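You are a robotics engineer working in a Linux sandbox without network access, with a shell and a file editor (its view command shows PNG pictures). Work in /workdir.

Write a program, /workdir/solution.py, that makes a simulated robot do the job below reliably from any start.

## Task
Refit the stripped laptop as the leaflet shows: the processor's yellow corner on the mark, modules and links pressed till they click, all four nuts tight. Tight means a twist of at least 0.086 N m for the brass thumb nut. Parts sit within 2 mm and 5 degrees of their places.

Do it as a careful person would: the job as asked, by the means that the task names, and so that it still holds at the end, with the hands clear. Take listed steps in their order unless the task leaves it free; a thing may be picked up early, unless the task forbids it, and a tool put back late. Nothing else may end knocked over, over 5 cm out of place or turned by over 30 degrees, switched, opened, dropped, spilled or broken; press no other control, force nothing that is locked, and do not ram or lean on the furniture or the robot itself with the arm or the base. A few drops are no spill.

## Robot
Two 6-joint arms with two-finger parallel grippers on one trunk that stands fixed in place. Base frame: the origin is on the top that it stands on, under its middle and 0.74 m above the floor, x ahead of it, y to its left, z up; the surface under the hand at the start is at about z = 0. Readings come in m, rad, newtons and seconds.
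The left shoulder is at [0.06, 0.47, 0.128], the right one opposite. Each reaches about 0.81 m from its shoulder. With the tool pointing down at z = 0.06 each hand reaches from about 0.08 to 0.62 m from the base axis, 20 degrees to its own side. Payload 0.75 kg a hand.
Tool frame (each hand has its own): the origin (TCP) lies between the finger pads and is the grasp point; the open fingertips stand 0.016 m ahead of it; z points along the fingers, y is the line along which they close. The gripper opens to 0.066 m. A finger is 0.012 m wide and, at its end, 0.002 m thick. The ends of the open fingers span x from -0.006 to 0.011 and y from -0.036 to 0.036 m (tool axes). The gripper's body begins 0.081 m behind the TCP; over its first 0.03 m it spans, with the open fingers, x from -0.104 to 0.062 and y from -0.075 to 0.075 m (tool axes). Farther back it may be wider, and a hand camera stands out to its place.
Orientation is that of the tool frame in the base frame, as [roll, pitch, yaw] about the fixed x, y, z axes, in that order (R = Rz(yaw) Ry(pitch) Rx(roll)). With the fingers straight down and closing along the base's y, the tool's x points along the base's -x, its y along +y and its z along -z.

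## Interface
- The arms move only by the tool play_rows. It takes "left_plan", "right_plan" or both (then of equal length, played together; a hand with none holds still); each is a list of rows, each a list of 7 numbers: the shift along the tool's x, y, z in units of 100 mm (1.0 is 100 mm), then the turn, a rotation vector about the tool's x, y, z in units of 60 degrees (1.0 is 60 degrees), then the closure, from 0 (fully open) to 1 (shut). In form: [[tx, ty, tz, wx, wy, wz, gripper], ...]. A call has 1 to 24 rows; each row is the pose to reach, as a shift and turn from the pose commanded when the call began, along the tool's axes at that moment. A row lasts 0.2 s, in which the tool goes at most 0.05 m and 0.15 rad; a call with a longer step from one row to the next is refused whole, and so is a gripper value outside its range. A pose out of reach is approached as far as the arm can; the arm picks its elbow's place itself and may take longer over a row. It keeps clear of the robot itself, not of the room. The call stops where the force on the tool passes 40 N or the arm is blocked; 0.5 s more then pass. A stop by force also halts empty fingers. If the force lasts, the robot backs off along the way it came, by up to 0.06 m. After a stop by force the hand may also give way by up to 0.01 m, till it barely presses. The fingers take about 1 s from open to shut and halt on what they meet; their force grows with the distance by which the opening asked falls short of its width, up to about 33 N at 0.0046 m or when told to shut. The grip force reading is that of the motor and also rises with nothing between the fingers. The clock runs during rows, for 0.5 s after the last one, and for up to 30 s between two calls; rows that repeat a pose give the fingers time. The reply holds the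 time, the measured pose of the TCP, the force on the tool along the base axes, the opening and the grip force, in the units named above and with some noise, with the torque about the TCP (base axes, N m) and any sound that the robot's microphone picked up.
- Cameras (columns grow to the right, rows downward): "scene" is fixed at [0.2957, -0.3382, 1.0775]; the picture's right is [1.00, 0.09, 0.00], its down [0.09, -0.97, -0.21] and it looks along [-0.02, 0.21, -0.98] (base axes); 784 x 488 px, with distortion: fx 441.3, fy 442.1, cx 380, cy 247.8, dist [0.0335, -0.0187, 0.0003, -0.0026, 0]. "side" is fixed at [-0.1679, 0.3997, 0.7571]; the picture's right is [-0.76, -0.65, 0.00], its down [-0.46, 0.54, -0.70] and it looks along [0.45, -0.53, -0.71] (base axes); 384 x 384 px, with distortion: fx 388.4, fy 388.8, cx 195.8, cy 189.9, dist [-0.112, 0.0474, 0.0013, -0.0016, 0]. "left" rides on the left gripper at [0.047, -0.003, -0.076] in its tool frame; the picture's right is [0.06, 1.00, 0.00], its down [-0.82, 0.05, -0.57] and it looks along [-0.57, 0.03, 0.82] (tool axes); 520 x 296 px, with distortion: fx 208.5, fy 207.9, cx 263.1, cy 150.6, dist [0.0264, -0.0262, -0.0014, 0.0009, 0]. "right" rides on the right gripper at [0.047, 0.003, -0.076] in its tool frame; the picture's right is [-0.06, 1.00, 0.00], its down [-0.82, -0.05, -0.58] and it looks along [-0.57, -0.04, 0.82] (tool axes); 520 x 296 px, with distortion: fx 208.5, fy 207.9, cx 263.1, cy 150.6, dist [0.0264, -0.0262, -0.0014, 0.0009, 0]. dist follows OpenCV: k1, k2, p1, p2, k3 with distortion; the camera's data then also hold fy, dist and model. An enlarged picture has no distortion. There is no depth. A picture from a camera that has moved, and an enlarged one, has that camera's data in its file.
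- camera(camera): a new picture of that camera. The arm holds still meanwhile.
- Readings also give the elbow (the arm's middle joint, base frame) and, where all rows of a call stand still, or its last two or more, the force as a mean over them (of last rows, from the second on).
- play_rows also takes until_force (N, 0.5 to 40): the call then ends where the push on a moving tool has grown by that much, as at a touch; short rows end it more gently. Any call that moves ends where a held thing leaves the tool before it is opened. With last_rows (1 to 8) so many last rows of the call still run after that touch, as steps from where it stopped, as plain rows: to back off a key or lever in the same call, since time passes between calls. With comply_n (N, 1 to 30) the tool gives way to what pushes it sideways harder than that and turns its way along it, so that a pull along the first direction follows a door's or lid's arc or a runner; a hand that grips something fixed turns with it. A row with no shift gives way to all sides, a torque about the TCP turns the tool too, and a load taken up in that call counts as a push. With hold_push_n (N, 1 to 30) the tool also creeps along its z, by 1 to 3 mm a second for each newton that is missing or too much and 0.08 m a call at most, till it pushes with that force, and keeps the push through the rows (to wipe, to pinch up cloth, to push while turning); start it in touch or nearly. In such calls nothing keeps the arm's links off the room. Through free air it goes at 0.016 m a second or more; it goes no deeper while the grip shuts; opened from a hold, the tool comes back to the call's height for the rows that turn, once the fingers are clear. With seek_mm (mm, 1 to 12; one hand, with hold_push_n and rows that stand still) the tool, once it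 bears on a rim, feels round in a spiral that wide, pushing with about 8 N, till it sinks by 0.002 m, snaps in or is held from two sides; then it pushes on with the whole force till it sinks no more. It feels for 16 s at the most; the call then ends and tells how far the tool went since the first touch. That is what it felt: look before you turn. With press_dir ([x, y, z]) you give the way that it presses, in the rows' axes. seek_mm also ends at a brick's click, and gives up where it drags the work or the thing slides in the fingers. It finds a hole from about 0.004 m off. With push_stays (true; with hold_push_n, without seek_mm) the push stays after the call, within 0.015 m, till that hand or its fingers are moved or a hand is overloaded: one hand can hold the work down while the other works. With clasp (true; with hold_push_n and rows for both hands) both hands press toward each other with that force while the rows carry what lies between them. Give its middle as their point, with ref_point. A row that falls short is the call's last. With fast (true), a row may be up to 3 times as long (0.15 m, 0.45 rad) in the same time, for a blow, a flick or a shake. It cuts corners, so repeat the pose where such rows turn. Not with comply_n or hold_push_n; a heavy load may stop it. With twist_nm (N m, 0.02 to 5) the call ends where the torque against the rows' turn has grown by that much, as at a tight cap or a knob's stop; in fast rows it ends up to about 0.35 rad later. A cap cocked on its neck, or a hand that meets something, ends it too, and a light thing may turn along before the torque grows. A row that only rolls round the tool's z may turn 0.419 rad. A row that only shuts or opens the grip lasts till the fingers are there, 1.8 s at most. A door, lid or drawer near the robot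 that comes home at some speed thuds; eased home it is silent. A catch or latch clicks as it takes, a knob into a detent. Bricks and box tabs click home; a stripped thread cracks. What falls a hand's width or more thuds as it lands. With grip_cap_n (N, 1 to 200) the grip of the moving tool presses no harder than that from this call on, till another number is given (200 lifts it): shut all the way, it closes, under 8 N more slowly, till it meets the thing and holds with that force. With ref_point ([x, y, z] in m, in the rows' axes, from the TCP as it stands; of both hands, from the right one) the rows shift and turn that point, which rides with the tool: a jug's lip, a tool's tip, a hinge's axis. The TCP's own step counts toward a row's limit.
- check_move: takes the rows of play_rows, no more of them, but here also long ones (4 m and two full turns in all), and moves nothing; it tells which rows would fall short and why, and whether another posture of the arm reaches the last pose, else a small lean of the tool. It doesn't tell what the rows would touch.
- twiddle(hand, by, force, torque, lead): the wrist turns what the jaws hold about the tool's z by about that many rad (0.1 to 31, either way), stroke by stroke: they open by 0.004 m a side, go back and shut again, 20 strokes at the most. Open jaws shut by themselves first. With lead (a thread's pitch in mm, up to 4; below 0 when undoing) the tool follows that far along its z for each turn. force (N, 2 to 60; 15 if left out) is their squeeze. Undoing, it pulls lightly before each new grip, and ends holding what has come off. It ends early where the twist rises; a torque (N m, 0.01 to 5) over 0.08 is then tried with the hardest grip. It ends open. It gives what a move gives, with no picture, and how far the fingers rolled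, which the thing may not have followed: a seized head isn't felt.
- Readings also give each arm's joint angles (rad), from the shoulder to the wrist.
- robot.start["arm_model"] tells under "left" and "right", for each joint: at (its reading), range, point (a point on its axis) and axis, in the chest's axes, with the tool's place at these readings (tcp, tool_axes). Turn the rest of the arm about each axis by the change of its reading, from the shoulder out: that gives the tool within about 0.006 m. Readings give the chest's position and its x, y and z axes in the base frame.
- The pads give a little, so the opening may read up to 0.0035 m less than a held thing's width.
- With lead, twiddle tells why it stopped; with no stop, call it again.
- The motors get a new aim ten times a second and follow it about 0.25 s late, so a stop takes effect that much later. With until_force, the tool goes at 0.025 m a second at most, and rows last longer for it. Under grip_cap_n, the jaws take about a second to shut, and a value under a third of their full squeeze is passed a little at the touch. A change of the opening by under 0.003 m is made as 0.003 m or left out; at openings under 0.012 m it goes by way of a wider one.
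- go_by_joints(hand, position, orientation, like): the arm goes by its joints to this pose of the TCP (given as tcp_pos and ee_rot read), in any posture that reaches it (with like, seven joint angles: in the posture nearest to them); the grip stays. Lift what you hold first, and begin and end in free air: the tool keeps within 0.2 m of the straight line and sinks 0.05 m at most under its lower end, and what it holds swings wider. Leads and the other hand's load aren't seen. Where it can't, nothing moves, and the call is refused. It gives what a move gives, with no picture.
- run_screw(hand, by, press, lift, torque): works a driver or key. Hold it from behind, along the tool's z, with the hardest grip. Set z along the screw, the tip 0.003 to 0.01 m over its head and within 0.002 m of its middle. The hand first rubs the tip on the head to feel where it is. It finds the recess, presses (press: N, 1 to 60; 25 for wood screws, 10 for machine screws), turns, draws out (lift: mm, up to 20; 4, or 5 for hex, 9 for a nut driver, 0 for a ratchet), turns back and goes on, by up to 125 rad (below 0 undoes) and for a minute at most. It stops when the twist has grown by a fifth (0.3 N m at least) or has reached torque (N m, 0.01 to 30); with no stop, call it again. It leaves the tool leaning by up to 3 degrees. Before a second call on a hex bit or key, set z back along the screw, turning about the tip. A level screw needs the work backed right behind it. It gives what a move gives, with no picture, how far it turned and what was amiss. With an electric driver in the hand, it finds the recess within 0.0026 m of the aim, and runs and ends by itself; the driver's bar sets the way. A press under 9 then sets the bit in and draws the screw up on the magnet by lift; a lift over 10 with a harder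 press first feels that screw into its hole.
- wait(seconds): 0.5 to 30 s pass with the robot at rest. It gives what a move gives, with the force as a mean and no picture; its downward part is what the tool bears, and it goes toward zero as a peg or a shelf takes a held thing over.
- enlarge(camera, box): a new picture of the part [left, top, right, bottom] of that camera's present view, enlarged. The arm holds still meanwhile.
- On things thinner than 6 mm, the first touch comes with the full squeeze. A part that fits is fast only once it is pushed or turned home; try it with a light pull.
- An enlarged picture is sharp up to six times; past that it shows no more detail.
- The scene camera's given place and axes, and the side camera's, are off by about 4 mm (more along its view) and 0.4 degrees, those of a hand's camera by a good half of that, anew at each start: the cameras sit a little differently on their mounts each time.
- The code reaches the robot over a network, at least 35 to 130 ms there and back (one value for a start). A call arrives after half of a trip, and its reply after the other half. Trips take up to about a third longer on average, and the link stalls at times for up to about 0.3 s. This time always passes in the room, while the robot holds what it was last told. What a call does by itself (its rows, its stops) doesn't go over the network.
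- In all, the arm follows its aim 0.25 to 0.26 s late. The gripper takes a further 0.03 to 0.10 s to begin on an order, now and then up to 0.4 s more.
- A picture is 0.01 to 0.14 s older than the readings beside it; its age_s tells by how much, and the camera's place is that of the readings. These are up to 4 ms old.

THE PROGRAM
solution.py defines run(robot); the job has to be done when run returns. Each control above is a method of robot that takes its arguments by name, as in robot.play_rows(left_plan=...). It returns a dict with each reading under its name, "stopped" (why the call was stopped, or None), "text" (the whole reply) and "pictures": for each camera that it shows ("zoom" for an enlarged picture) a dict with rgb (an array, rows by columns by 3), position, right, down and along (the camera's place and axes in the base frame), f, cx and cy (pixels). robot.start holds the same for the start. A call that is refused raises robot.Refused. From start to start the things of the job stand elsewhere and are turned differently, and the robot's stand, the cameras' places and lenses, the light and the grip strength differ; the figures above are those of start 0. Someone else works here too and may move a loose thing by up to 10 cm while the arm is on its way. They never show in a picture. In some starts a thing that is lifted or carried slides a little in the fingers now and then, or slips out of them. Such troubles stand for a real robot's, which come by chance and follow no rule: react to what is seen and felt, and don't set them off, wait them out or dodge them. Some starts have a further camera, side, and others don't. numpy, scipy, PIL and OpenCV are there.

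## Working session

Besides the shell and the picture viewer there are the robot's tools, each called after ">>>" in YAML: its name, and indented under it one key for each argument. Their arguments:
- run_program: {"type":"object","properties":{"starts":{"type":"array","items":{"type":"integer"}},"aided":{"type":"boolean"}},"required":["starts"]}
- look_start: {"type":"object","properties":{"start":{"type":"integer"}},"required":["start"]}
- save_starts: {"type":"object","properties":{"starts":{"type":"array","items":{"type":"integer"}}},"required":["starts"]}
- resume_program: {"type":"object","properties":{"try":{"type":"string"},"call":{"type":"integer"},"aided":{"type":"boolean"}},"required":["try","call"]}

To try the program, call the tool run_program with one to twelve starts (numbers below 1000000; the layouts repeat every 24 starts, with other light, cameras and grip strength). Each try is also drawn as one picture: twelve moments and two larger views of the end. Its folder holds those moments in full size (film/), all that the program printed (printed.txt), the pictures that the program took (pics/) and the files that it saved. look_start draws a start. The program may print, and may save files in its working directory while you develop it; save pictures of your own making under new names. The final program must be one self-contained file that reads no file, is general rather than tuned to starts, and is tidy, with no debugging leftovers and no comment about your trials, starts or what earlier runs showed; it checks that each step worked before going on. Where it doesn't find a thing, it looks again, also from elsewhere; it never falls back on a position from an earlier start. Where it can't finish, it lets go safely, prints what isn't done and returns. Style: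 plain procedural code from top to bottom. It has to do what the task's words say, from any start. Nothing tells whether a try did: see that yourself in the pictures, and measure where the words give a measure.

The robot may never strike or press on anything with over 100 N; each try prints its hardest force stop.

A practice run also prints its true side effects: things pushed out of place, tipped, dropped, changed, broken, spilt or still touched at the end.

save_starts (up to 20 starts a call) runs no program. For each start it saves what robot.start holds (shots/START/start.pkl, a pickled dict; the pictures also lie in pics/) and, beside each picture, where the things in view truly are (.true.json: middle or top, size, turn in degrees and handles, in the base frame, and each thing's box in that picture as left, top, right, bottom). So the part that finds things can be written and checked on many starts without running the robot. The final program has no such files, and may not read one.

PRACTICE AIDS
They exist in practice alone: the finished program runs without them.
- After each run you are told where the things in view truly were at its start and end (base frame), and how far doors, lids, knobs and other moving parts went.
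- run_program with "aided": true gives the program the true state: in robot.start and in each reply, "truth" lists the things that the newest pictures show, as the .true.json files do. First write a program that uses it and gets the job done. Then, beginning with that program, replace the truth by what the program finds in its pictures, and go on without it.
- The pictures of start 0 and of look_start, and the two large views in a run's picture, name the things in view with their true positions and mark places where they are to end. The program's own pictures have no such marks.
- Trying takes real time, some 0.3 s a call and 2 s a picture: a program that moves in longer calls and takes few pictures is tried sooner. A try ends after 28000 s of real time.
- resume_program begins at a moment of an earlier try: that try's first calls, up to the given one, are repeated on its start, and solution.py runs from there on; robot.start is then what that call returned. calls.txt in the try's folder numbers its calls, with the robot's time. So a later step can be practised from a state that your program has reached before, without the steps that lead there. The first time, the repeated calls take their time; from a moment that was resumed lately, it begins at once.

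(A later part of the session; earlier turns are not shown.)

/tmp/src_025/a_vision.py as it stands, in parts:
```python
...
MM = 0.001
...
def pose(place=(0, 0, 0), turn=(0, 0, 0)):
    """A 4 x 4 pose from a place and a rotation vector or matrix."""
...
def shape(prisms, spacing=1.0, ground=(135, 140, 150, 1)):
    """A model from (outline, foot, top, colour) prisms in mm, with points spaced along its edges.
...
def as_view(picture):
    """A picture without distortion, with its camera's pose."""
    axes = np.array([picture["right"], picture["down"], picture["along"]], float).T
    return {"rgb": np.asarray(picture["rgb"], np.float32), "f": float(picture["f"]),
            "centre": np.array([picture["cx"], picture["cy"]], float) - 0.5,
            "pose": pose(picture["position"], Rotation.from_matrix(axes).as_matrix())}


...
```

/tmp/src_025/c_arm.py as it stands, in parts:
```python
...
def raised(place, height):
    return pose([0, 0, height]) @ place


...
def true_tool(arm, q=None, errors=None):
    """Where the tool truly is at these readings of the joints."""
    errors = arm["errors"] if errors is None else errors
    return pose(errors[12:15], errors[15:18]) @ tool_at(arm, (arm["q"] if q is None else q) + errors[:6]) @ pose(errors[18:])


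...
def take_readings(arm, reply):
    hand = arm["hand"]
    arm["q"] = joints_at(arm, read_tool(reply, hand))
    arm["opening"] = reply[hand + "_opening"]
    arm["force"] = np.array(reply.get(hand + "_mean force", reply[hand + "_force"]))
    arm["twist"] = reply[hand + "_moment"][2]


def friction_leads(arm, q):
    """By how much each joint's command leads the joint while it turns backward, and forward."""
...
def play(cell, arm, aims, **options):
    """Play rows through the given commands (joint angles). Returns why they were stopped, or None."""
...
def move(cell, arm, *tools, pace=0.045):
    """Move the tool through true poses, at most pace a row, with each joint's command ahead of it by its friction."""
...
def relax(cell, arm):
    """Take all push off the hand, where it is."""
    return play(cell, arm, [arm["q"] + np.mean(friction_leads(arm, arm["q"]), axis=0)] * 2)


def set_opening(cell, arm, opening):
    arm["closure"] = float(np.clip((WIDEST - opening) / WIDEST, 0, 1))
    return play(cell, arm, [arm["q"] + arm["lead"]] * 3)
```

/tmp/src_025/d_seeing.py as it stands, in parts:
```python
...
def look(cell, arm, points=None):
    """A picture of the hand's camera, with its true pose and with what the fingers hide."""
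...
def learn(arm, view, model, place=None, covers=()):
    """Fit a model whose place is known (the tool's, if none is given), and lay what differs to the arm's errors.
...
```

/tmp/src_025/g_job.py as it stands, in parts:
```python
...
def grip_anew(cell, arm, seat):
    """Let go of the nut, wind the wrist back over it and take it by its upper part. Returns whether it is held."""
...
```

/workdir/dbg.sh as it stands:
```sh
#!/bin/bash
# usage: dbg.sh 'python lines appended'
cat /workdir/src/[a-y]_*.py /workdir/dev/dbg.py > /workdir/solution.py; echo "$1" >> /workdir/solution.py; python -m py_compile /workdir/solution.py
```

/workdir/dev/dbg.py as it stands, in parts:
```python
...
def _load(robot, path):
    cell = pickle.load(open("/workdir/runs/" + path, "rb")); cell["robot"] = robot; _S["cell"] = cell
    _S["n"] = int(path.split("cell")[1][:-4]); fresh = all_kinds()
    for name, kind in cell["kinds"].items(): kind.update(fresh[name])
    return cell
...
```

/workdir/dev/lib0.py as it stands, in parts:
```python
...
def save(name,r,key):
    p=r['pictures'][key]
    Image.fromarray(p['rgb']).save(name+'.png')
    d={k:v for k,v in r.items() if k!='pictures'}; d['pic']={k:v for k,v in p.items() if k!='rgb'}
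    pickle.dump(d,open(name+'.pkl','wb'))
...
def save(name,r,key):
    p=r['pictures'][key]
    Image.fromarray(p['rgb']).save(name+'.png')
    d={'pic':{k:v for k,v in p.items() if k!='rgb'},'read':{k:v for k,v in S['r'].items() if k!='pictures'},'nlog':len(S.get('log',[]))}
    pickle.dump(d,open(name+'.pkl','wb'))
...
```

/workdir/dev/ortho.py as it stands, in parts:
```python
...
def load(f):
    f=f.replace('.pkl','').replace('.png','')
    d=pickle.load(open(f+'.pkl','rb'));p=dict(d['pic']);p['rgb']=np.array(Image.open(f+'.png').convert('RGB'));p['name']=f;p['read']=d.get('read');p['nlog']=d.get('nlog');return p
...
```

```bash
cd /workdir; cat dev/t55.py; for r in 1 5 6; do echo "#### $r"; awk '/== nut 1/,/== nut 2/' runs/025_start$r/ramp.txt | awk '/==|--/{printf "\n%s\n",$0; next} /dq/{printf "%d:%s ",$3,$7}'; echo; done;  for r in 0 1 5 6 8; do echo "#### $r"; awk '/== nut [023]/{p=1} /== nut 1/{p=0} p' runs/025_start$r/ramp.txt | awk '/==|--/{printf "\n%s %s q6 %.2f\n",$2,$3,$5; next} /dq/{printf "%d:%s ",$3,$7}'; echo; done
```

```text
import sys,glob,re,numpy as np,cv2
ds=[d for d in sorted(glob.glob(f"/workdir/runs/{int(sys.argv[1]):03d}_start*")) if open(d+"/ramp.txt").read()]
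W,H=400,170; im=np.full((H*len(ds),W*4,3),255,"u1")
for i,d in enumerate(ds):
    S={}
    for l in open(d+"/ramp.txt"):
        if l.startswith("=="):
            w=l.split(); n=int(w[2]); base=float(w[4]); seg=[]; S.setdefault(n,[]).append(seg)
        elif l.startswith("--"): base=last; seg=[]; S[n].append(seg)
        elif not l.startswith("end"):
            w=l.split(); last=base+float(w[2])/1000; seg.append((last,float(w[6])))
            if "crack" in l: print(d,l)
    for n,segs in S.items():
        x0=min(p[0] for s in segs[-3:] for p in s); sub=im[i*H:(i+1)*H,n*W:(n+1)*W]
        f=lambda x,y:(int(10+(x-x0)*220),int(H-40-y*260))
        for y in (0,0.1,0.2,0.3,0.4): cv2.line(sub,f(x0,y),f(x0+1.7,y),(200,200,200) if y else (0,0,0))
        for x in np.arange(0,1.8,0.5): cv2.line(sub,f(x0+x,-0.1),f(x0+x,0.45),(200,200,200))
        for k,s in enumerate(segs): cv2.polylines(sub,[np.array([f(*p) for p in s])],False,[(255,0,0),(0,0,255),(0,150,0)][k%3],1,cv2.LINE_AA)
        cv2.putText(sub,f"{d[-7:]} nut{n} x0={x0:.2f} n={len(segs)}",(120,14),0,0.45,(0,0,0))
cv2.imwrite("/tmp/a.png",im)
#### 1

== nut 1 q6 2.7212748671042015 twist -0.09  -156.0 tilt 0
-2:0.0 2:0.1 14:0.09 27:0.09 37:0.13 48:0.1 60:0.13 71:0.15 83:0.1 94:0.12 106:0.12 116:0.12 135:0.1 145:0.13 157:0.15 166:0.13 179:0.11 189:0.14 202:0.13 212:0.12 229:0.15 240:0.15 248:0.15 266:0.18 274:0.14 285:0.15 299:0.14 307:0.14 321:0.14 328:0.1 329:0.1 328:0.09 329:0.11 329:0.09 328:0.08 327:0.08 
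-- back
0:0.08 -2:0.02 -11:-0.02 -19:-0.03 -30:0.0 -39:-0.09 -52:-0.05 -67:-0.06 -75:-0.12 -89:-0.08 -99:-0.09 -110:-0.1 -119:-0.04 -131:-0.11 -146:-0.13 -157:-0.11 -165:-0.12 -183:-0.13 -191:-0.12 -201:-0.15 
-- again
-4:-0.02 0:0.07 11:0.1 26:0.13 45:0.14 52:0.12 66:0.2 80:0.12 94:0.12 108:0.16 124:0.17 141:0.15 153:0.14 166:0.19 190:0.12 198:0.1 200:0.11 199:0.08 201:0.06 200:0.08 201:0.15 204:0.08 201:0.07 202:0.08 202:0.11 201:0.1 199:0.17 199:0.19 198:0.18 196:0.2 198:0.18 198:0.18 198:0.2 198:0.17 196:0.2 196:0.2 
== nut 2 q6 2.7214731779062085 twist -0.04  -156.0 tilt 0

#### 5

== nut 1 q6 2.3630740979577336 twist -0.1  121.0 tilt 0
-6:0.01 0:0.06 8:0.08 23:0.09 31:0.06 47:0.11 56:0.12 68:0.09 82:0.12 90:0.1 105:0.16 119:0.12 127:0.12 141:0.08 152:0.12 163:0.1 175:0.12 186:0.12 199:0.11 210:0.11 222:0.13 236:0.16 249:0.12 262:0.12 270:0.13 281:0.12 295:0.15 305:0.17 319:0.12 328:0.14 342:0.15 352:0.14 365:0.22 378:0.12 388:0.12 406:0.15 
-- back
4:0.07 -4:-0.05 -12:0.0 -29:-0.08 -34:-0.03 -48:-0.05 -58:-0.1 -69:-0.1 -78:-0.07 -88:-0.09 -100:-0.07 -111:-0.09 -128:-0.12 -139:-0.09 -149:-0.14 -163:-0.12 -170:-0.1 -187:-0.12 -197:-0.1 -211:-0.09 
-- again
-3:-0.03 3:0.07 17:0.07 32:0.1 44:0.14 62:0.11 74:0.14 88:0.15 108:0.18 120:0.09 130:0.08 150:0.15 162:0.14 181:0.13 191:0.13 207:0.15 221:0.14 236:0.17 255:0.17 271:0.16 279:0.16 294:0.16 310:0.18 324:0.16 337:0.2 353:0.19 367:0.18 381:0.21 394:0.19 415:0.17 427:0.18 446:0.21 459:0.2 468:0.21 
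== nut 2 q6 2.3795718057960125 twist -0.12  43.0 tilt 0

#### 6

== nut 1 q6 -2.686587583279335 twist -0.06  65.0 tilt 0
-3:0.02 1:0.1 8:0.06 25:0.07 36:0.1 47:0.09 61:0.09 71:0.11 84:0.09 96:0.14 109:0.09 117:0.12 126:0.1 141:0.14 151:0.13 169:0.1 177:0.14 186:0.16 196:0.13 208:0.16 223:0.13 239:0.1 246:0.12 261:0.1 277:0.16 282:0.13 292:0.15 313:0.14 316:0.14 338:0.13 341:0.14 363:0.14 364:0.14 387:0.18 390:0.13 407:0.2 
-- back
2:0.03 -2:0.0 -12:0.0 -27:-0.01 -30:-0.02 -40:-0.06 -58:-0.07 -69:-0.08 -77:-0.09 -94:-0.09 -102:-0.12 -112:-0.16 -121:-0.06 -134:-0.12 -153:-0.09 -162:-0.1 -177:-0.05 -184:-0.08 -200:-0.1 -213:-0.1 
-- again
3:0.04 5:0.03 23:0.04 31:0.09 43:0.15 66:0.1 74:0.15 89:0.14 114:0.15 121:0.16 131:0.13 144:0.16 164:0.11 174:0.18 189:0.15 206:0.11 217:0.16 233:0.14 251:0.21 268:0.13 275:0.18 298:0.16 306:0.16 324:0.2 343:0.18 352:0.22 365:0.22 
== nut 2 q6 2.142041935062052 twist -0.13  65.0 tilt 0

#### 0

nut 0 q6 -2.50
-12:0.01 -5:0.05 -1:0.08 21:0.07 22:0.09 42:0.07 54:0.08 65:0.08 85:0.03 86:0.08 106:0.09 105:0.09 123:0.12 140:0.09 147:0.08 159:0.11 169:0.16 182:0.11 195:0.09 212:0.11 216:0.09 227:0.09 236:0.1 248:0.1 261:0.11 279:0.12 288:0.07 305:0.06 315:0.11 323:0.11 333:0.15 343:0.2 365:0.14 368:0.09 383:0.14 399:0.14 
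nut 0 q6 -2.03
-19:0.0 -17:0.08 -4:0.1 2:0.09 14:0.14 21:0.1 39:0.1 43:0.13 65:0.13 68:0.14 82:0.12 89:0.11 103:0.15 113:0.21 133:0.14 142:0.2 150:0.19 163:0.18 175:0.18 187:0.19 192:0.19 211:0.18 216:0.2 229:0.24 
nut 2 q6 1.99
-3:0.02 -1:0.07 13:0.06 22:0.06 32:0.03 48:0.05 63:0.06 69:0.07 87:0.05 94:0.09 106:0.11 120:0.08 125:0.1 139:0.06 151:0.09 163:0.05 177:0.1 188:0.1 200:0.11 223:0.09 224:0.08 230:0.16 246:0.09 256:0.11 273:0.13 286:0.1 290:0.1 315:0.1 314:0.11 329:0.1 350:0.08 351:0.15 378:0.1 382:0.12 390:0.15 407:0.12 
nut 2 q6 -2.32
-4:0.0 -4:0.04 3:0.08 15:0.11 26:0.08 39:0.08 51:0.15 61:0.13 71:0.11 85:0.14 98:0.08 110:0.14 122:0.1 132:0.15 149:0.13 161:0.17 170:0.11 185:0.13 194:0.13 211:0.17 221:0.1 231:0.09 246:0.14 254:0.12 263:0.17 278:0.11 287:0.14 301:0.14 315:0.14 323:0.14 335:0.13 352:0.15 360:0.18 367:0.21 379:0.24 391:0.19 
nut 3 q6 2.50
-3:0.02 -3:0.05 9:0.11 22:0.14 28:0.13 41:0.1 55:0.12 66:0.09 78:0.1 90:0.13 103:0.09 113:0.06 124:0.16 135:0.14 147:0.14 159:0.16 170:0.12 183:0.15 194:0.19 207:0.15 218:0.16 229:0.17 247:0.13 254:0.17 268:0.19 275:0.16 289:0.12 305:0.14 312:0.16 319:0.18 332:0.2 345:0.17 357:0.18 368:0.16 378:0.17 395:0.19 
#### 1

nut 0 q6 0.03
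-2:0.06 8:0.08 19:0.02 29:0.04 35:0.05 54:0.06 64:0.08 72:0.07 89:0.1 98:0.06 116:0.09 124:0.1 135:0.07 146:0.09 164:0.06 172:0.06 184:0.09 193:0.1 207:0.12 217:0.1 231:0.12 239:0.14 258:0.12 264:0.11 278:0.14 292:0.1 301:0.09 310:0.12 326:0.09 339:0.12 352:0.12 359:0.08 376:0.08 386:0.15 400:0.1 404:0.11 
nut 0 q6 0.68
-5:0.03 -1:0.11 4:0.11 16:0.09 26:0.14 36:0.18 46:0.19 60:0.17 70:0.15 87:0.11 97:0.15 107:0.17 122:0.17 132:0.17 145:0.15 156:0.16 175:0.06 192:0.06 202:0.03 208:0.1 226:0.08 244:0.06 251:0.08 258:0.12 274:0.09 280:0.07 291:0.14 304:0.14 315:0.12 326:0.15 336:0.16 361:0.07 373:0.01 386:0.02 399:0.15 410:0.12 
nut 0 q6 1.11
-4:0.0 -2:0.08 4:0.16 13:0.17 21:0.11 38:0.15 44:0.14 58:0.2 66:0.16 78:0.18 88:0.16 99:0.19 111:0.21 121:0.2 
nut 2 q6 2.72
0:0.03 6:0.04 13:0.1 25:0.12 39:0.09 53:0.11 60:0.14 74:0.1 88:0.15 95:0.12 107:0.13 120:0.1 133:0.1 143:0.1 158:0.12 169:0.13 180:0.1 190:0.17 201:0.12 212:0.12 228:0.16 237:0.09 249:0.14 258:0.16 273:0.14 282:0.12 299:0.16 307:0.16 317:0.16 321:0.15 324:0.15 325:0.12 324:0.12 327:0.12 330:0.15 323:0.16 
nut 3 q6 2.29
0:-0.03 13:0.02 17:0.1 28:0.11 41:0.11 46:0.07 59:0.13 78:0.05 90:0.12 95:0.1 109:0.09 126:0.06 138:0.11 145:0.14 163:0.09 167:0.1 186:0.1 191:0.13 212:0.05 218:0.13 237:0.1 244:0.15 252:0.15 271:0.13 278:0.15 288:0.11 297:0.13 317:0.14 325:0.16 335:0.12 350:0.16 365:0.09 371:0.13 385:0.15 397:0.12 404:0.16 
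#### 5

nut 0 q6 -0.04
-6:0.0 7:0.02 19:0.03 28:0.05 40:0.05 52:0.04 61:0.05 74:0.04 86:0.06 104:0.03 114:-0.01 126:0.03 137:0.08 149:0.02 161:0.05 171:0.07 188:0.04 193:0.07 205:0.09 215:0.04 232:0.04 240:0.07 250:0.05 273:0.09 287:0.1 292:0.03 298:0.07 319:0.07 331:0.09 342:0.08 352:0.05 364:0.08 370:0.12 389:0.1 400:0.07 409:0.13 
nut 0 q6 0.65
-7:0.04 0:0.02 8:0.09 22:0.06 33:0.15 46:0.11 60:0.09 74:0.12 83:0.06 97:0.15 106:0.11 122:0.09 129:0.09 137:0.18 147:0.12 161:0.16 171:0.16 182:0.15 198:0.17 208:0.13 218:0.17 230:0.16 246:0.2 257:0.16 274:0.11 291:0.07 301:0.06 311:0.06 333:-0.03 348:0.05 358:0.03 359:0.1 374:0.08 385:0.09 394:0.09 410:0.12 
nut 0 q6 1.10
-7:0.02 -2:0.1 14:0.06 17:0.11 27:0.17 40:0.12 49:0.14 62:0.14 74:0.17 87:0.18 99:0.18 108:0.22 123:0.22 
nut 2 q6 2.38
-3:-0.02 6:0.07 10:0.1 29:0.08 31:0.13 49:0.08 55:0.12 71:0.13 78:0.14 93:0.1 108:0.08 110:0.08 128:0.11 133:0.13 154:0.14 157:0.12 179:0.15 185:0.16 202:0.15 205:0.17 224:0.08 229:0.2 247:0.17 254:0.14 267:0.15 278:0.19 296:0.14 300:0.15 316:0.2 324:0.12 339:0.17 355:0.2 364:0.19 379:0.14 390:0.18 396:0.21 
nut 3 q6 2.23
-2:0.01 -2:0.07 7:0.11 18:0.12 26:0.13 37:0.12 51:0.16 62:0.17 77:0.21 84:0.14 100:0.19 109:0.13 130:0.17 134:0.15 153:0.16 160:0.16 166:0.24 184:0.17 191:0.14 207:0.2 220:0.17 228:0.18 243:0.2 249:0.2 263:0.18 274:0.19 285:0.21 296:0.22 
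#### 6

nut 0 q6 -2.44
-4:0.01 0:0.1 12:0.09 23:0.08 39:0.12 47:0.03 63:0.08 71:0.07 79:0.07 98:0.08 106:0.11 116:0.14 130:0.13 140:0.16 158:0.14 167:0.14 177:0.08 189:0.12 198:0.13 208:0.13 225:0.11 229:0.16 247:0.15 257:0.14 280:0.12 284:0.12 297:0.08 306:0.17 321:0.18 329:0.14 343:0.17 350:0.1 363:0.14 373:0.14 392:0.15 398:0.16 
nut 2 q6 2.14
-4:0.03 6:0.05 17:0.03 26:0.06 39:0.08 48:0.07 59:0.08 78:0.06 89:0.02 100:0.08 108:0.08 120:0.09 135:0.06 143:0.05 154:0.1 161:0.13 181:0.08 186:0.1 204:0.07 214:0.14 223:0.18 243:0.08 248:0.11 264:0.12 266:0.14 294:0.06 299:0.1 300:0.13 328:0.1 333:0.15 338:0.16 361:0.11 360:0.15 385:0.12 390:0.09 414:0.11 
nut 2 q6 -2.70
1:0.08 6:0.1 16:0.14 25:0.1 44:0.14 56:0.15 60:0.12 76:0.11 85:0.13 97:0.12 111:0.19 124:0.16 131:0.19 150:0.1 160:0.15 172:0.2 180:0.2 193:0.13 210:0.19 219:0.16 232:0.2 245:0.18 256:0.2 269:0.22 279:0.2 282:0.19 303:0.2 309:0.19 324:0.24 336:0.17 346:0.19 358:0.19 368:0.16 381:0.21 397:0.2 408:0.19 
nut 3 q6 2.45
-4:0.0 -2:0.02 4:0.11 20:0.05 33:0.07 40:0.11 52:0.12 66:0.11 78:0.12 92:0.14 104:0.13 114:0.14 126:0.11 138:0.11 145:0.14 153:0.18 169:0.16 177:0.15 194:0.15 202:0.14 216:0.14 226:0.11 241:0.12 249:0.2 264:0.17 277:0.17 286:0.2 299:0.2 312:0.2 
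#### 8

nut 0 q6 -2.27
-5:0.0 2:0.06 7:0.1 24:0.08 28:0.14 48:0.11 56:0.12 70:0.07 80:0.13 95:0.11 101:0.17 116:0.1 124:0.15 136:0.16 151:0.12 158:0.16 179:0.13 185:0.16 196:0.13 205:0.11 223:0.13 231:0.15 243:0.18 263:0.18 268:0.15 277:0.16 297:0.14 302:0.15 312:0.19 332:0.16 335:0.18 352:0.17 363:0.16 371:0.18 385:0.18 402:0.16 
nut 2 q6 2.45
-5:0.05 -1:0.04 1:0.12 17:0.09 21:0.13 36:0.12 49:0.1 56:0.17 67:0.15 92:0.13 96:0.13 101:0.2 118:0.15 130:0.19 141:0.17 162:0.15 166:0.14 186:0.12 190:0.11 209:0.09 215:0.11 221:0.19 240:0.09 250:0.16 256:0.16 278:0.14 285:0.16 304:0.1 309:0.16 314:0.18 339:0.17 348:0.24 355:0.2 372:0.18 375:0.21 396:0.18 
nut 3 q6 2.10
-5:0.0 -4:0.0 4:0.11 21:0.08 28:0.09 43:0.07 52:0.08 65:0.11 82:0.1 87:0.1 102:0.12 116:0.08 123:0.15 136:0.11 147:0.08 156:0.15 176:0.14 189:0.13 193:0.14 201:0.15 218:0.15 228:0.11 243:0.14 253:0.11 261:0.12 277:0.12 285:0.15 298:0.13 313:0.16 322:0.16 337:0.14 347:0.16 359:0.19 369:0.23 377:0.17 390:0.21 
```

```bash
cd /workdir; sed -n 846,852p runs/025_start0/calls.txt | cut -c1-150; ls runs/025_start0/cell*; grep "=====" runs/025_start0/log.txt | sed -n 8,10p
cat > /tmp/e1.py <<'E'
_RAMP = open("ramp.txt", "w")
def _ramp(cell, arm, step, count, tag, top=0.6):
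    print("\n==", tag, f"q6 {arm['q'][5]:.3f}", file=_RAMP)
    q0 = arm["q"][5]
    for k in range(count):
        play(cell, arm, [arm["q"] + arm["lead"] + [0, 0, 0, 0, 0, step]] * 2)
        print(f"{1000 * (arm['q'][5] - q0):.0f}:{arm['twist']}", *cell["heard"], end=" ", file=_RAMP, flush=True)
        if abs(arm["twist"]) > top or arm["q"][5] > 3.0: break
def _run(robot):
    cell = _load(robot, CELL)
    for a in cell["arms"]: take_readings(a, robot.start); a["lead"] = np.mean(friction_leads(a, a["q"]), axis=0)
    arm = cell["arms"][1]; arm["closure"] = 1.0; arm["busy"] = True; cell["arms"][0]["busy"] = False; arm["width"] = 0.015; cell["heard"] = []
    seat = cell["laptop"] @ pose(np.array(cell["kinds"]["nut"]["seats"][1]) * MM)
    _ramp(cell, arm, 0.02, 28, "on")
    relax(cell, arm); set_opening(cell, arm, 0.023); move(cell, arm, raised(true_tool(arm), 0.02))
    learn(arm, look(cell, arm), cell["bench"], cell["laptop"])
    grip_anew(cell, arm, seat)
    _ramp(cell, arm, 0.02, 50, "regrip")
    _ramp(cell, arm, -0.03, 30, "back")
    _ramp(cell, arm, 0.025, 60, "again")
CELL = "025_start0/cell%s.pkl"
E

```

```text
846 1169.3 s play_rows
847 1170.7 s play_rows
848 1180.1 s play_rows
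849 1186.3 s play_rows
850 1186.3 s camera
851 1187.5 s play_rows
852 1187.6 s camera
runs/025_start0/cell1027.pkl
runs/025_start0/cell1087.pkl
runs/025_start0/cell1151.pkl
runs/025_start0/cell1223.pkl
runs/025_start0/cell1328.pkl
runs/025_start0/cell138.pkl
runs/025_start0/cell1609.pkl
runs/025_start0/cell1831.pkl
runs/025_start0/cell1935.pkl
runs/025_start0/cell196.pkl
runs/025_start0/cell238.pkl
runs/025_start0/cell287.pkl
runs/025_start0/cell330.pkl
runs/025_start0/cell391.pkl
runs/025_start0/cell53.pkl
runs/025_start0/cell678.pkl
runs/025_start0/cell914.pkl
runs/025_start0/cell952.pkl
runs/025_start0/cell97.pkl
 391    438  ===== nut 0
 678    878  ===== nut 1
 914   1248  ===== radio card 0
```

```bash
cd /workdir; ./dbg.sh "$(sed 's/cell%s/cell678/' /tmp/e1.py)"; tail -3 solution.py
```

```text
    _ramp(cell, arm, -0.03, 30, "back")
    _ramp(cell, arm, 0.025, 60, "again")
CELL = "025_start0/cell678.pkl"
```

>>> resume_program:
  try: "025_start0"
  call: 849

```text
start 0: the program ran to its end; ended at 1374 s after 182 calls; force stops 0; side effects: ws nut is still touched; picture: runs/026_start0/film.png
truly, at the start (base frame, m): blower fan middle [0.394, 0.091, 0.014], turned -90.0 degrees; blue marked speaker middle [0.165, 0.108, 0.01], turned 143.0 degrees; blower fan middle [0.394, -0.373, 0.014], turned -90.0 degrees; red marked speaker middle [0.266, -0.375, 0.014], turned 93.0 degrees; processor middle [0.381, -0.456, 0.017], turned -90.0 degrees; copper heat sink middle [0.464, -0.141, 0.017], turned -90.0 degrees; purple port board middle [0.306, -0.455, 0.02], turned -90.0 degrees; flat battery middle [0.537, 0.234, 0.013], turned -19.0 degrees; memory module middle [0.393, 0.189, 0.018], turned -90.0 degrees; solid state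 drive middle [0.473, -0.381, 0.019], turned -90.0 degrees; memory module middle [0.331, 0.189, 0.018], turned -90.0 degrees; solid state drive middle [0.473, -0.496, 0.019], turned -90.0 degrees; radio card middle [0.269, 0.189, 0.018], turned -90.0 degrees; yellow link middle [0.192, -0.507, 0.012], turned -85.0 degrees; red link middle [0.315, -0.319, 0.012], turned -92.0 degrees; brass thumb nut middle [0.09, 0.049, 0.005], turned 67.0 degrees
truly, at the end (base frame, m): blower fan middle [0.373, -0.026, 0.023], turned -91.0 degrees; blue marked speaker middle [0.234, -0.011, 0.023], turned -90.0 degrees; blower fan middle [0.371, -0.265, 0.023], turned -91.0 degrees; red marked speaker middle [0.232, -0.278, 0.023], turned -90.0 degrees; processor middle [0.367, -0.145, 0.025], turned -90.0 degrees; copper heat sink middle [0.378, -0.146, 0.026], turned -91.0 degrees; purple port board middle [0.314, -0.274, 0.022], turned -90.0 degrees; flat battery middle [0.539, 0.234, 0.013], turned -19.0 degrees; memory module middle [0.393, 0.189, 0.018], turned -90.0 degrees; solid state drive middle [0.473, -0.381, 0.019], turned -90.0 degrees; memory module middle [0.331, 0.189, 0.018], turned -90.0 degrees; solid state drive middle [0.473, -0.496, 0.019], turned -90.0 degrees; radio card middle [0.269, 0.189, 0.018], turned -90.0 degrees; yellow link middle [0.192, -0.507, 0.012], turned -85.0 degrees; red link middle [0.314, -0.321, 0.012], turned -92.0 degrees; brass thumb nut middle [0.09, 0.049, 0.005], turned 67.0 degrees
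```

```bash
cd /workdir; cat runs/026_start0/ramp.txt; echo; cat runs/026_start0/log.txt | cut -c1-200
```

```text
== on q6 2.388
-1:0.11 10:0.19 18:0.31 34:0.32 57:0.31 78:0.28 94:0.28 119:0.3 136:0.32 162:0.25 187:0.22 197:0.24 227:0.21 247:0.2 272:0.2 289:0.21 310:0.18 333:0.14 359:0.17 371:0.13 401:0.09 419:0.15 437:0.14 460:0.13 481:0.08 502:0.11 524:0.06 550:0.06 
== regrip q6 -2.739
3:0.08 18:0.18 39:0.12 51:0.13 90:0.04 95:0.13 127:0.08 143:0.09 162:0.06 188:0.0 203:0.04 225:0.06 251:-0.01 267:0.04 295:0.0 317:-0.01 325:0.07 355:0.07 367:0.02 377:0.15 398:0.12 409:0.21 427:0.23 448:0.22 465:0.26 481:0.3 499:0.31 517:0.24 540:0.29 573:0.24 589:0.28 605:0.24 622:0.25 647:0.26 671:0.23 692:0.23 713:0.21 735:0.18 754:0.19 776:0.19 793:0.19 825:0.14 841:0.2 860:0.16 879:0.15 904:0.14 923:0.13 942:0.11 972:0.02 989:0.0 
== back q6 -1.750
-10:-0.07 -38:-0.1 -75:-0.01 -99:-0.12 -130:-0.12 -156:-0.09 -191:-0.12 -216:-0.06 -247:-0.09 -280:-0.08 -311:-0.09 -338:-0.06 -365:-0.08 -402:-0.05 -432:-0.1 -457:-0.06 -489:-0.11 -520:-0.07 -552:-0.08 -582:-0.09 -614:-0.06 -633:-0.09 -667:-0.13 -703:-0.05 -724:-0.1 -760:-0.12 -792:-0.07 -823:-0.05 -846:-0.1 -882:-0.05 
== again q6 -2.632
15:-0.02 31:0.04 66:0.01 82:0.03 107:0.06 132:0.02 157:0.08 179:0.04 201:0.06 227:0.05 259:0.04 280:0.06 301:0.09 329:0.07 353:0.03 381:0.06 401:0.08 429:0.03 449:0.12 480:0.09 504:0.09 531:0.08 554:0.04 571:0.12 603:0.08 633:0.07 652:0.17 674:0.14 699:0.14 721:0.15 751:0.17 768:0.13 796:0.14 824:0.1 847:0.15 868:0.14 895:0.17 922:0.18 944:0.16 969:0.16 996:0.17 1022:0.16 1048:0.14 1070:0.17 1089:0.24 1109:0.27 1132:0.29 1157:0.28 1177:0.34 1200:0.3 1224:0.41 1250:0.33 1269:0.33 1296:0.31 1328:0.36 1352:0.34 1378:0.25 1422:0.13 1446:0.16 1467:0.14 
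 708   1216  opening 23.0 -> 23.5 grip 0.2
 710   1217  learn right True share 0.67 tip moved [ 0.3 -0.5  0. ][-0.   0.  -0.1] d001_learn
 712   1220   opening 23.0 -> 23.5 grip 0.0
 718   1234   steer True 4 off [ 0.   0.1 -0.7] rot [-0.1 -0.1  0.1] F [0.3 0.  1.3]
 719   1235   lower 1 off [-0.1  0.1  0.4] rot [-0.1 -0.   0.1] F [0.9 0.4 4.7]
 720   1237   opening 0.0 -> 13.7 grip 33.3
 720   1237  grip_anew -> True
 860   1374  END
```

```bash
cd /workdir; grep -h -B3 "spot ->" runs/02[45]_start*/log.txt | grep -E "recognise" | awk '{print $4, $10}' | sed 's/ s/ /' | sort | awk '{a[$1]=a[$1]" "$2} END{for(k in a) print k, a[k]}' | cut -c1-330; python - <<'E'
import json,glob,numpy as np
P=[]
for s in range(24):
    for f in glob.glob(f'/workdir/shots/{s}/pics/*.true.json'):
        d=json.load(open(f))
        for t in (d['things'] if isinstance(d,dict) else d):
            P.append((s,t['name'],*t['centre']))
names=sorted({p[1] for p in P})
for n in names:
    a=np.array([p[2:] for p in P if p[1]==n]); print(n,len(a),a.min(0),a.max(0))
E
```

```text
processor  0.71 0.72 0.73 0.74 0.75 0.75 0.75 0.77 0.78 0.79 0.81 0.85
battery  0.75 0.83 0.84 0.85 0.86 0.87 0.88
radiocard  0.60 0.65 0.69 0.70 0.74 0.74 0.75 0.76 0.77
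portboard  0.53 0.53 0.56 0.57 0.59 0.60 0.60 0.60 0.62 0.63 0.67 0.67 0.67 0.67 0.67 0.68 0.68 0.74 0.76 0.77 0.79
fan  0.53 0.54 0.54 0.54 0.61 0.61 0.61 0.62 0.63 0.63 0.64 0.65 0.65 0.65 0.70 0.70 0.71 0.73 0.74 0.76 0.76 0.85
nut  0.05 0.08 0.11 0.63 0.65 0.66 0.66 0.67 0.67 0.68 0.68 0.68 0.68 0.69 0.69 0.69 0.69 0.70 0.70 0.70 0.70 0.71 0.71 0.71 0.71 0.71 0.72 0.72 0.72 0.72 0.72 0.72 0.72 0.73 0.73 0.73 0.74 0.74 0.74 0.74 0.74 0.75 0.75 0.75 0.76 0.77 0.77 0.77 0.77 0.77 0.78 0.78 0.78 0.78 0.78 0.82 0.82 0.83
yellowlink  -0.09 0.51 0.59 0.63 0.63 0.64 0.66 0.67 0.73 0.75
drive  0.39 0.47 0.52 0.69 0.69 0.76 0.76 0.80 0.80 0.82 0.82 0.82 0.83 0.85 0.88 0.88 0.93
redspeaker  -0.22 -0.27 0.38 0.38 0.38 0.38 0.39 0.39 0.40 0.40 0.40 0.62 0.64 0.66 0.68 0.69 0.72 0.77 0.81 0.82 0.82 0.82 0.82 0.83 0.84
heatsink  0.71 0.72 0.72 0.72 0.73 0.74 0.74 0.74 0.74 0.76 0.77
bluespeaker  0.62 0.62 0.65 0.67 0.74 0.76 0.77 0.79 0.83 0.84 0.84 0.85
topplednut  -0.02 -0.07 0.08 0.09 0.13 0.13 0.14 0.15 0.17 0.18 0.18 0.19 0.19 0.19 0.20 0.22 0.22 0.23 0.23 0.23 0.23 0.24 0.24 0.25 0.25 0.26 0.26 0.26 0.26 0.27 0.27 0.27 0.27 0.27 0.28 0.28 0.28 0.28 0.28 0.29 0.30 0.30 0.30 0.30 0.30 0.30 0.31 0.31 0.31 0.31 0.32 0.32 0.33 0.34 0.39 0.55 0.58 0.61
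redlink  0.65 0.65 0.72 0.73 0.74 0.76 0.77 0.78 0.78 0.84
memorymodule  0.80 0.81 0.81 0.81 0.81 0.82 0.83 0.83 0.83 0.84 0.85 0.86 0.86 0.87 0.88 0.89 0.90
blower fan 192 [ 0.213 -0.543  0.011] [0.539 0.241 0.014]
blue marked speaker 96 [0.02  0.006 0.006] [0.293 0.305 0.015]
brass thumb nut 96 [ 0.033 -0.06   0.005] [0.289 0.251 0.013]
copper heat sink 96 [ 0.464 -0.141  0.017] [0.464 0.009 0.017]
flat battery 96 [0.474 0.159 0.013] [0.542 0.309 0.015]
memory module 192 [0.331 0.189 0.018] [0.393 0.339 0.018]
processor 96 [ 0.381 -0.456  0.017] [ 0.381 -0.306  0.017]
purple port board 96 [ 0.306 -0.455  0.02 ] [ 0.306 -0.305  0.02 ]
radio card 96 [0.269 0.189 0.018] [0.269 0.339 0.018]
red link 96 [ 0.192 -0.56   0.004] [ 0.538 -0.265  0.012]
red marked speaker 96 [ 0.02  -0.375  0.006] [ 0.3   -0.031  0.014]
solid state drive 192 [ 0.472 -0.496  0.019] [ 0.473 -0.231  0.019]
yellow link 96 [ 0.192 -0.549  0.004] [ 0.542 -0.292  0.012]
```

```bash
cd /workdir; python - <<'E'
from PIL import Image
import glob
ims=[Image.open(glob.glob(f'/workdir/shots/{s}/pics/*scene.png')[0]).convert('RGB') for s in (4,8,15,0)]
W=Image.new('RGB',(1568,976))
for k,i in enumerate(ims): W.paste(i.resize((784,488)),(k%2*784,k//2*488))
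W.save('/tmp/a.jpg',quality=90)
E
grep -n -B6 -A3 "40 N" runs/025_start4/log.txt | cut -c1-260 | head -40
```

```text
107- 147    189    match bluespeaker [-137.7 -75.6 17.3 h0.0 t0.7] s0.59 d [ 2.1 -0.2 -0.4][-0.9  0.4 -0.1] d042_bluespeaker
108- 147    189   inspect -> True
109- 147    189  RESULT blue speaker 0 True [-137.7 -75.6 17.3 h0.0 t0.7] truth [233.  92.  23.] z[0.017, 0.029] yaw -90.0 tilt 0
110- 147    189  ===== red speaker 0
111- 148    189   plan red speaker [538.7 117.5 24.3 h-77.5 t21.0] right lean 0 cost 0.2 final True open 50 hold [ 0.   2.4 20. ] goal [138.0 -76.0 17.0 h0.0 t0.0] 0s
112- 151    198     park left
113: 152    200       REPLY play_rows stopped in row 8 (right hand): the force on the tool passed its limit at 40 N (the readings are from after the stop); the commanded pose is now the measured one {'stopped in row 8 (right hand)': 'the force on the tool pass
114: 152    200    travel stopped in row 8 (right hand): the force on the tool passed its limit at 40 N (the readings are from after the stop); the commanded pose is now the measured one off [-68.8  31.2  54.5] rot [  2.3  -6.7 -23.2] F [ 3.1 -2.1  0.4]
115- 153    201    opening 66.0 -> 65.9 grip 0.1
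116- 154    201    recognise redspeaker [540.8 117.8 23.5 h-77.5 t0.0] s-0.27 d [0.1 2.3 0. ][21.   0.4 -0. ] d043_rredspeaker
117- 154    201   spot -> False
```

View /tmp/a.jpg

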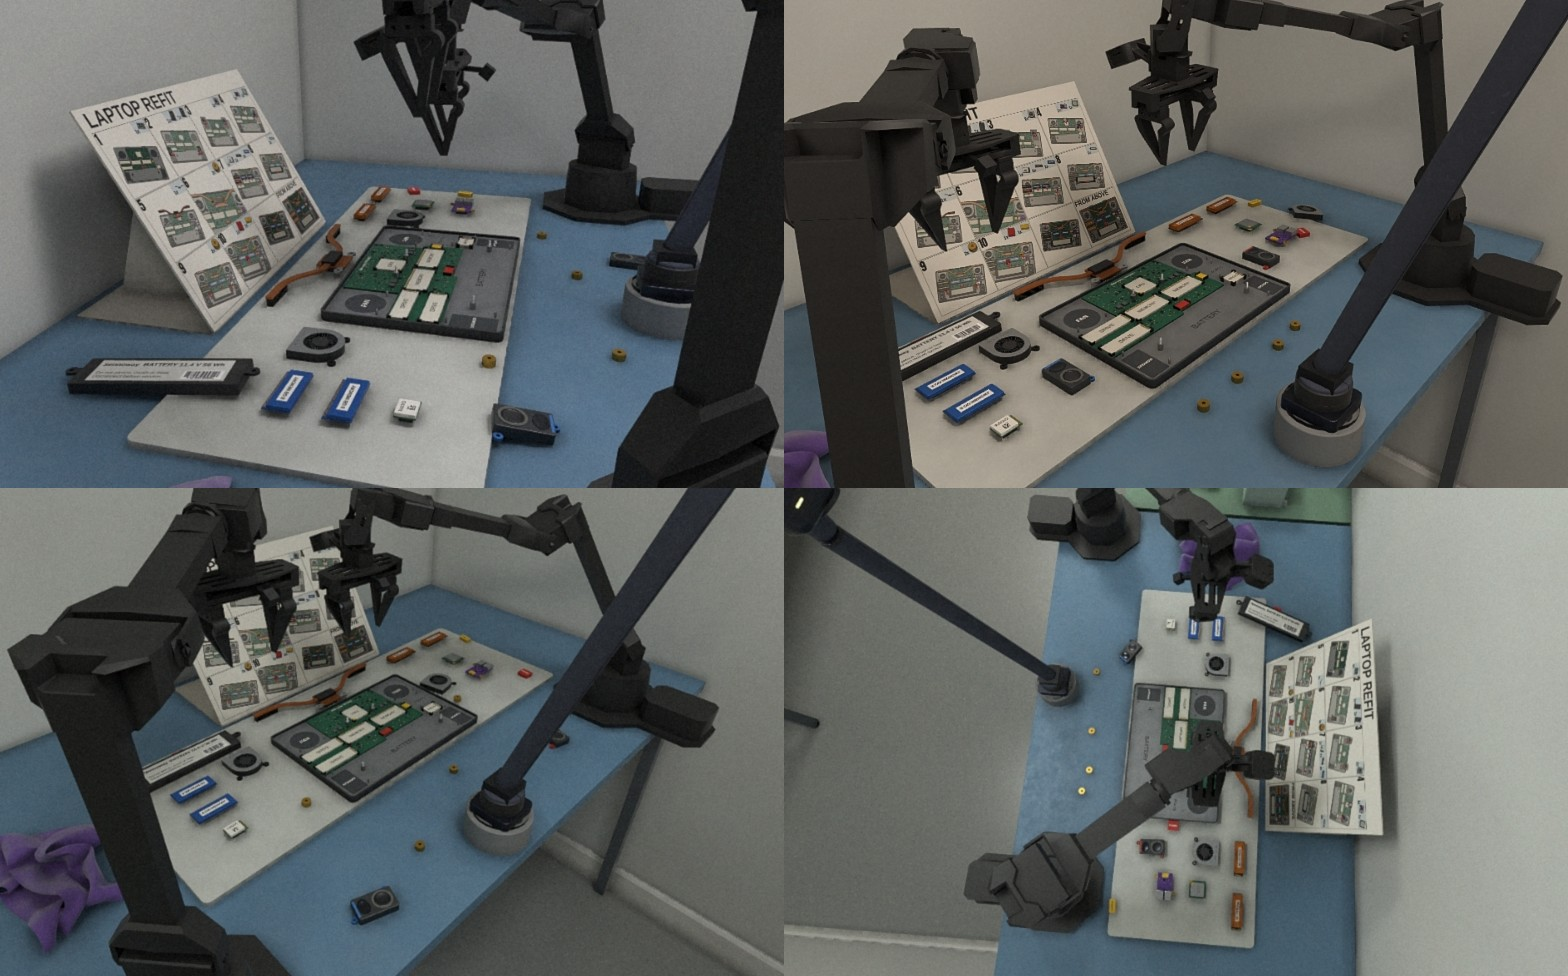

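```bash
cd /workdir; cat > dev/t61.py <<'E'
exec(open("/workdir/dev/lib.py").read())
import json
for s in range(24):
    d=json.load(open(glob.glob(f'/workdir/shots/{s}/pics/*scene.true.json')[0])); d=d['things'] if isinstance(d,dict) else d
    allt=[]
    for f in glob.glob(f'/workdir/shots/{s}/pics/*.true.json'):
        e=json.load(open(f)); allt+= e['things'] if isinstance(e,dict) else e
    y=[t['centre'][1] for t in allt if 'sink' in t['name']][0]
    us=[(round((y-t['centre'][1])*1000),t['name'][:8]) for t in allt]
    st=pickle.load(open(f'/workdir/shots/{s}/start.pkl','rb'))
    print(s,y,min(us),max(us), st['right_tcp_pos'], st['arm_model']['right']['point'][1], np.round(st['pictures']['scene']['position'],2))
for s,pts in [(4,[(305,160),(540,174),(45,318),(200,212)]),(8,[(425,151),(620,205),(757,245)]),(15,[(432,97),(560,140),(703,190)]),(0,[(565,120),(570,330),(200,455)])]:
    st=pickle.load(open(f'/workdir/shots/{s}/start.pkl','rb')); v=as_view(st['pictures']['scene']); print(v['rgb'].shape)
    for p in pts:
        p=np.array(p)*v['rgb'].shape[1]/784
        r=v['pose'][:3,:3]@np.r_[(p-v['centre'])/v['f'],1]; e=v['pose'][:3,3]; print(s,p,(e-r*e[2]/r[2])*1000)
E
python dev/t61.py
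```

```text
0 -0.141 (-375, 'flat bat') (366, 'yellow l') [0.3586, -0.2129, 0.2188] [0.06, -0.47, 0.0] [ 0.3 -0.3  1.1]
1 -0.041 (-330, 'memory m') (428, 'blower f') [0.3488, -0.0498, 0.2169] [0.06, -0.47, 0.0] [-0.1 -0.2  1.1]
2 -0.041 (-330, 'memory m') (405, 'red link') [0.3468, -0.0666, 0.2171] [0.06, -0.47, 0.0] [-0.  -0.1  1.1]
3 -0.041 (-330, 'memory m') (355, 'solid st') [0.3938, -0.613, 0.2159] [0.06, -0.47, 0.0] [-0.1 -0.3  1.1]
4 -0.041 (-330, 'memory m') (409, 'yellow l') [0.2878, -0.022, 0.2176] [0.06, -0.47, 0.0] [0.2 0.8 0.4]
5 -0.041 (-342, 'flat bat') (448, 'blower f') [0.3511, -0.0388, 0.2168] [0.06, -0.47, 0.0] [-0.  -0.5  0.9]
6 -0.091 (-330, 'brass th') (363, 'red link') [0.3233, -0.1405, 0.2186] [0.06, -0.47, 0.0] [-0.  -0.1  1.1]
7 -0.091 (-330, 'memory m') (402, 'red link') [0.3454, -0.0719, 0.2171] [0.06, -0.47, 0.0] [ 0.1 -0.1  1.1]
8 -0.091 (-330, 'memory m') (452, 'blower f') [0.3265, -0.1319, 0.2487] [0.06, -0.47, 0.0] [-0.3  0.6  0.6]
9 -0.041 (-332, 'flat bat') (409, 'yellow l') [0.3514, -0.035, 0.2172] [0.06, -0.47, 0.0] [0.  0.5 0.9]
10 -0.141 (-330, 'memory m') (408, 'yellow l') [0.3089, -0.1704, 0.2669] [0.06, -0.47, 0.0] [-0.1 -0.4  1.4]
11 -0.041 (-345, 'flat bat') (413, 'red link') [0.3487, -0.0542, 0.2168] [0.06, -0.47, 0.0] [ 0.1 -0.   1.1]
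12 -0.041 (-330, 'memory m') (451, 'blower f') [0.2884, -0.0124, 0.2168] [0.06, -0.47, 0.0] [ 0.1 -0.1  1.1]
13 -0.041 (-330, 'memory m') (455, 'blower f') [0.3032, -0.5762, 0.2154] [0.06, -0.47, 0.0] [-0.1 -0.4  1.4]
14 -0.041 (-330, 'memory m') (412, 'red link') [0.3954, -0.4694, 0.2037] [0.06, -0.47, 0.0] [-0.   0.1  1.1]
15 -0.041 (-330, 'memory m') (417, 'yellow l') [0.349, -0.054, 0.2171] [0.06, -0.47, 0.0] [-0.3  0.6  0.6]
16 -0.141 (-330, 'memory m') (419, 'red link') [0.3246, -0.1392, 0.244] [0.06, -0.47, 0.0] [-0.1 -0.3  1.1]
17 -0.041 (-330, 'memory m') (392, 'blower f') [0.3, -0.5842, 0.2134] [0.06, -0.47, 0.0] [-0.2  0.5  0.8]
18 -0.041 (-330, 'memory m') (448, 'red link') [0.3462, -0.0681, 0.2176] [0.06, -0.47, 0.0] [-0.   0.5  0.9]
19 -0.041 (-346, 'blue mar') (454, 'yellow l') [0.2862, -0.0344, 0.2174] [0.06, -0.47, 0.0] [ 0.1 -0.1  1.1]
20 -0.041 (-339, 'blue mar') (450, 'yellow l') [0.2881, -0.0149, 0.217] [0.06, -0.47, 0.0] [ 0.1 -0.2  1.1]
21 0.009 (-330, 'memory m') (426, 'red link') [0.2888, -0.0095, 0.2172] [0.06, -0.47, 0.0] [ 0.1 -0.   1.1]
22 -0.041 (-330, 'memory m') (452, 'blower f') [0.3028, -0.578, 0.2135] [0.06, -0.47, 0.0] [-0.1 -0.1  1.1]
23 -0.091 (-338, 'blue mar') (390, 'blower f') [0.3481, -0.058, 0.2176] [0.06, -0.47, 0.0] [-0.1 -0.4  1.4]
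(488, 784, 3)
4 [305. 160.] [ 743.9 -663.1    0. ]
4 [540. 174.] [ 185.2 -678.8    0. ]
4 [ 45. 318.] [773.7 196.7   0. ]
4 [200. 212.] [ 793.6 -239.7    0. ]
(488, 784, 3)
8 [425. 151.] [ 729.1 -728.8    0. ]
8 [620. 205.] [ 208.2 -721.     0. ]
8 [757. 245.] [ -58.8 -707.7    0. ]
(488, 784, 3)
15 [432.  97.] [ 737.  -681.1    0. ]
15 [560. 140.] [ 310.7 -697.5    0. ]
15 [703. 190.] [ -45.  -702.3    0. ]
(488, 784, 3)
0 [565. 120.] [737.1 286.8   0. ]
0 [570. 330.] [ 748.4 -265.3    0. ]
0 [200. 455.] [ -87.7 -619.1    0. ]
```

```bash
cd /workdir; python - <<'E'
import pickle
st=pickle.load(open('/workdir/shots/4/start.pkl','rb'))
print(st['arm_model']['right']['range'], st['arm_model']['left']['range'])
E
grep -l "plan(" dev/t*.py; cat dev/t53.py; grep -h "robot's body" runs/0*/log.txt | cut -c1-260 | head -5
```

```text
[[-3.05433, 3.05433], [-1.81514, 1.22173], [0.0, 0.0], [0.03491, 3.10669], [-3.05433, 3.05433], [-1.8326, 2.19911], [-3.05433, 3.05433]] [[-3.05433, 3.05433], [-1.81514, 1.22173], [0.0, 0.0], [0.03491, 3.10669], [-3.05433, 3.05433], [-1.8326, 2.19911], [-3.05433, 3.05433]]
dev/t21.py
exec(open("/workdir/dev/lib.py").read())
r=sys.argv[1]
cell=cellof(r,sorted(int(f.split("cell")[1][:-4]) for f in glob.glob(rundir(r)+"/cell*.pkl"))[0])
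n=int(sorted(glob.glob(rundir(r)+"/d*survey.pkl"))[0].split("/d")[-1][:3]); v=ld(r,n)["view"]
cell["kinds"]=all_kinds(); cell["loose"]=[]
t=time.time(); survey(cell,v,carry(cell["laptop"], [0, 0.015, 0.009]), (0.32, 0.53)); print(time.time()-t)
for t in cell["loose"]:
    L=inverse(cell["laptop"])@t["pose"]; print(t["kind"]["name"],t["kind"]["toppled"],L[:3,3]/MM,round(heading(L)/DEG),round(tilt_of(L)/DEG))
 204    253      REPLY play_rows None {'left hand out of reach, approached as far as the arm can': "row 7 (row 7: the arm would meet the robot's body; short by 0.02 m and 0.105 rad)"}
 206    256      REPLY play_rows stopped in row 7 (right hand): the force on the tool passed its limit at 45 N (the readings are from after the stop); the commanded pose is now the measured one {'right hand out of reach, approached as far as the arm can': "row
 230    268      REPLY play_rows None {'left hand out of reach, approached as far as the arm can': "row 7 (row 7: the arm would meet the robot's body; short by 0.017 m and 0.087 rad)"}
 232    271      REPLY play_rows stopped in row 7 (right hand): the force on the tool passed its limit at 44 N (the readings are from after the stop); the commanded pose is now the measured one {'right hand out of reach, approached as far as the arm can': "row
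 256    284      REPLY play_rows None {'left hand out of reach, approached as far as the arm can': "row 7 (row 7: the arm would meet the robot's body; short by 0.016 m and 0.087 rad)"}
```

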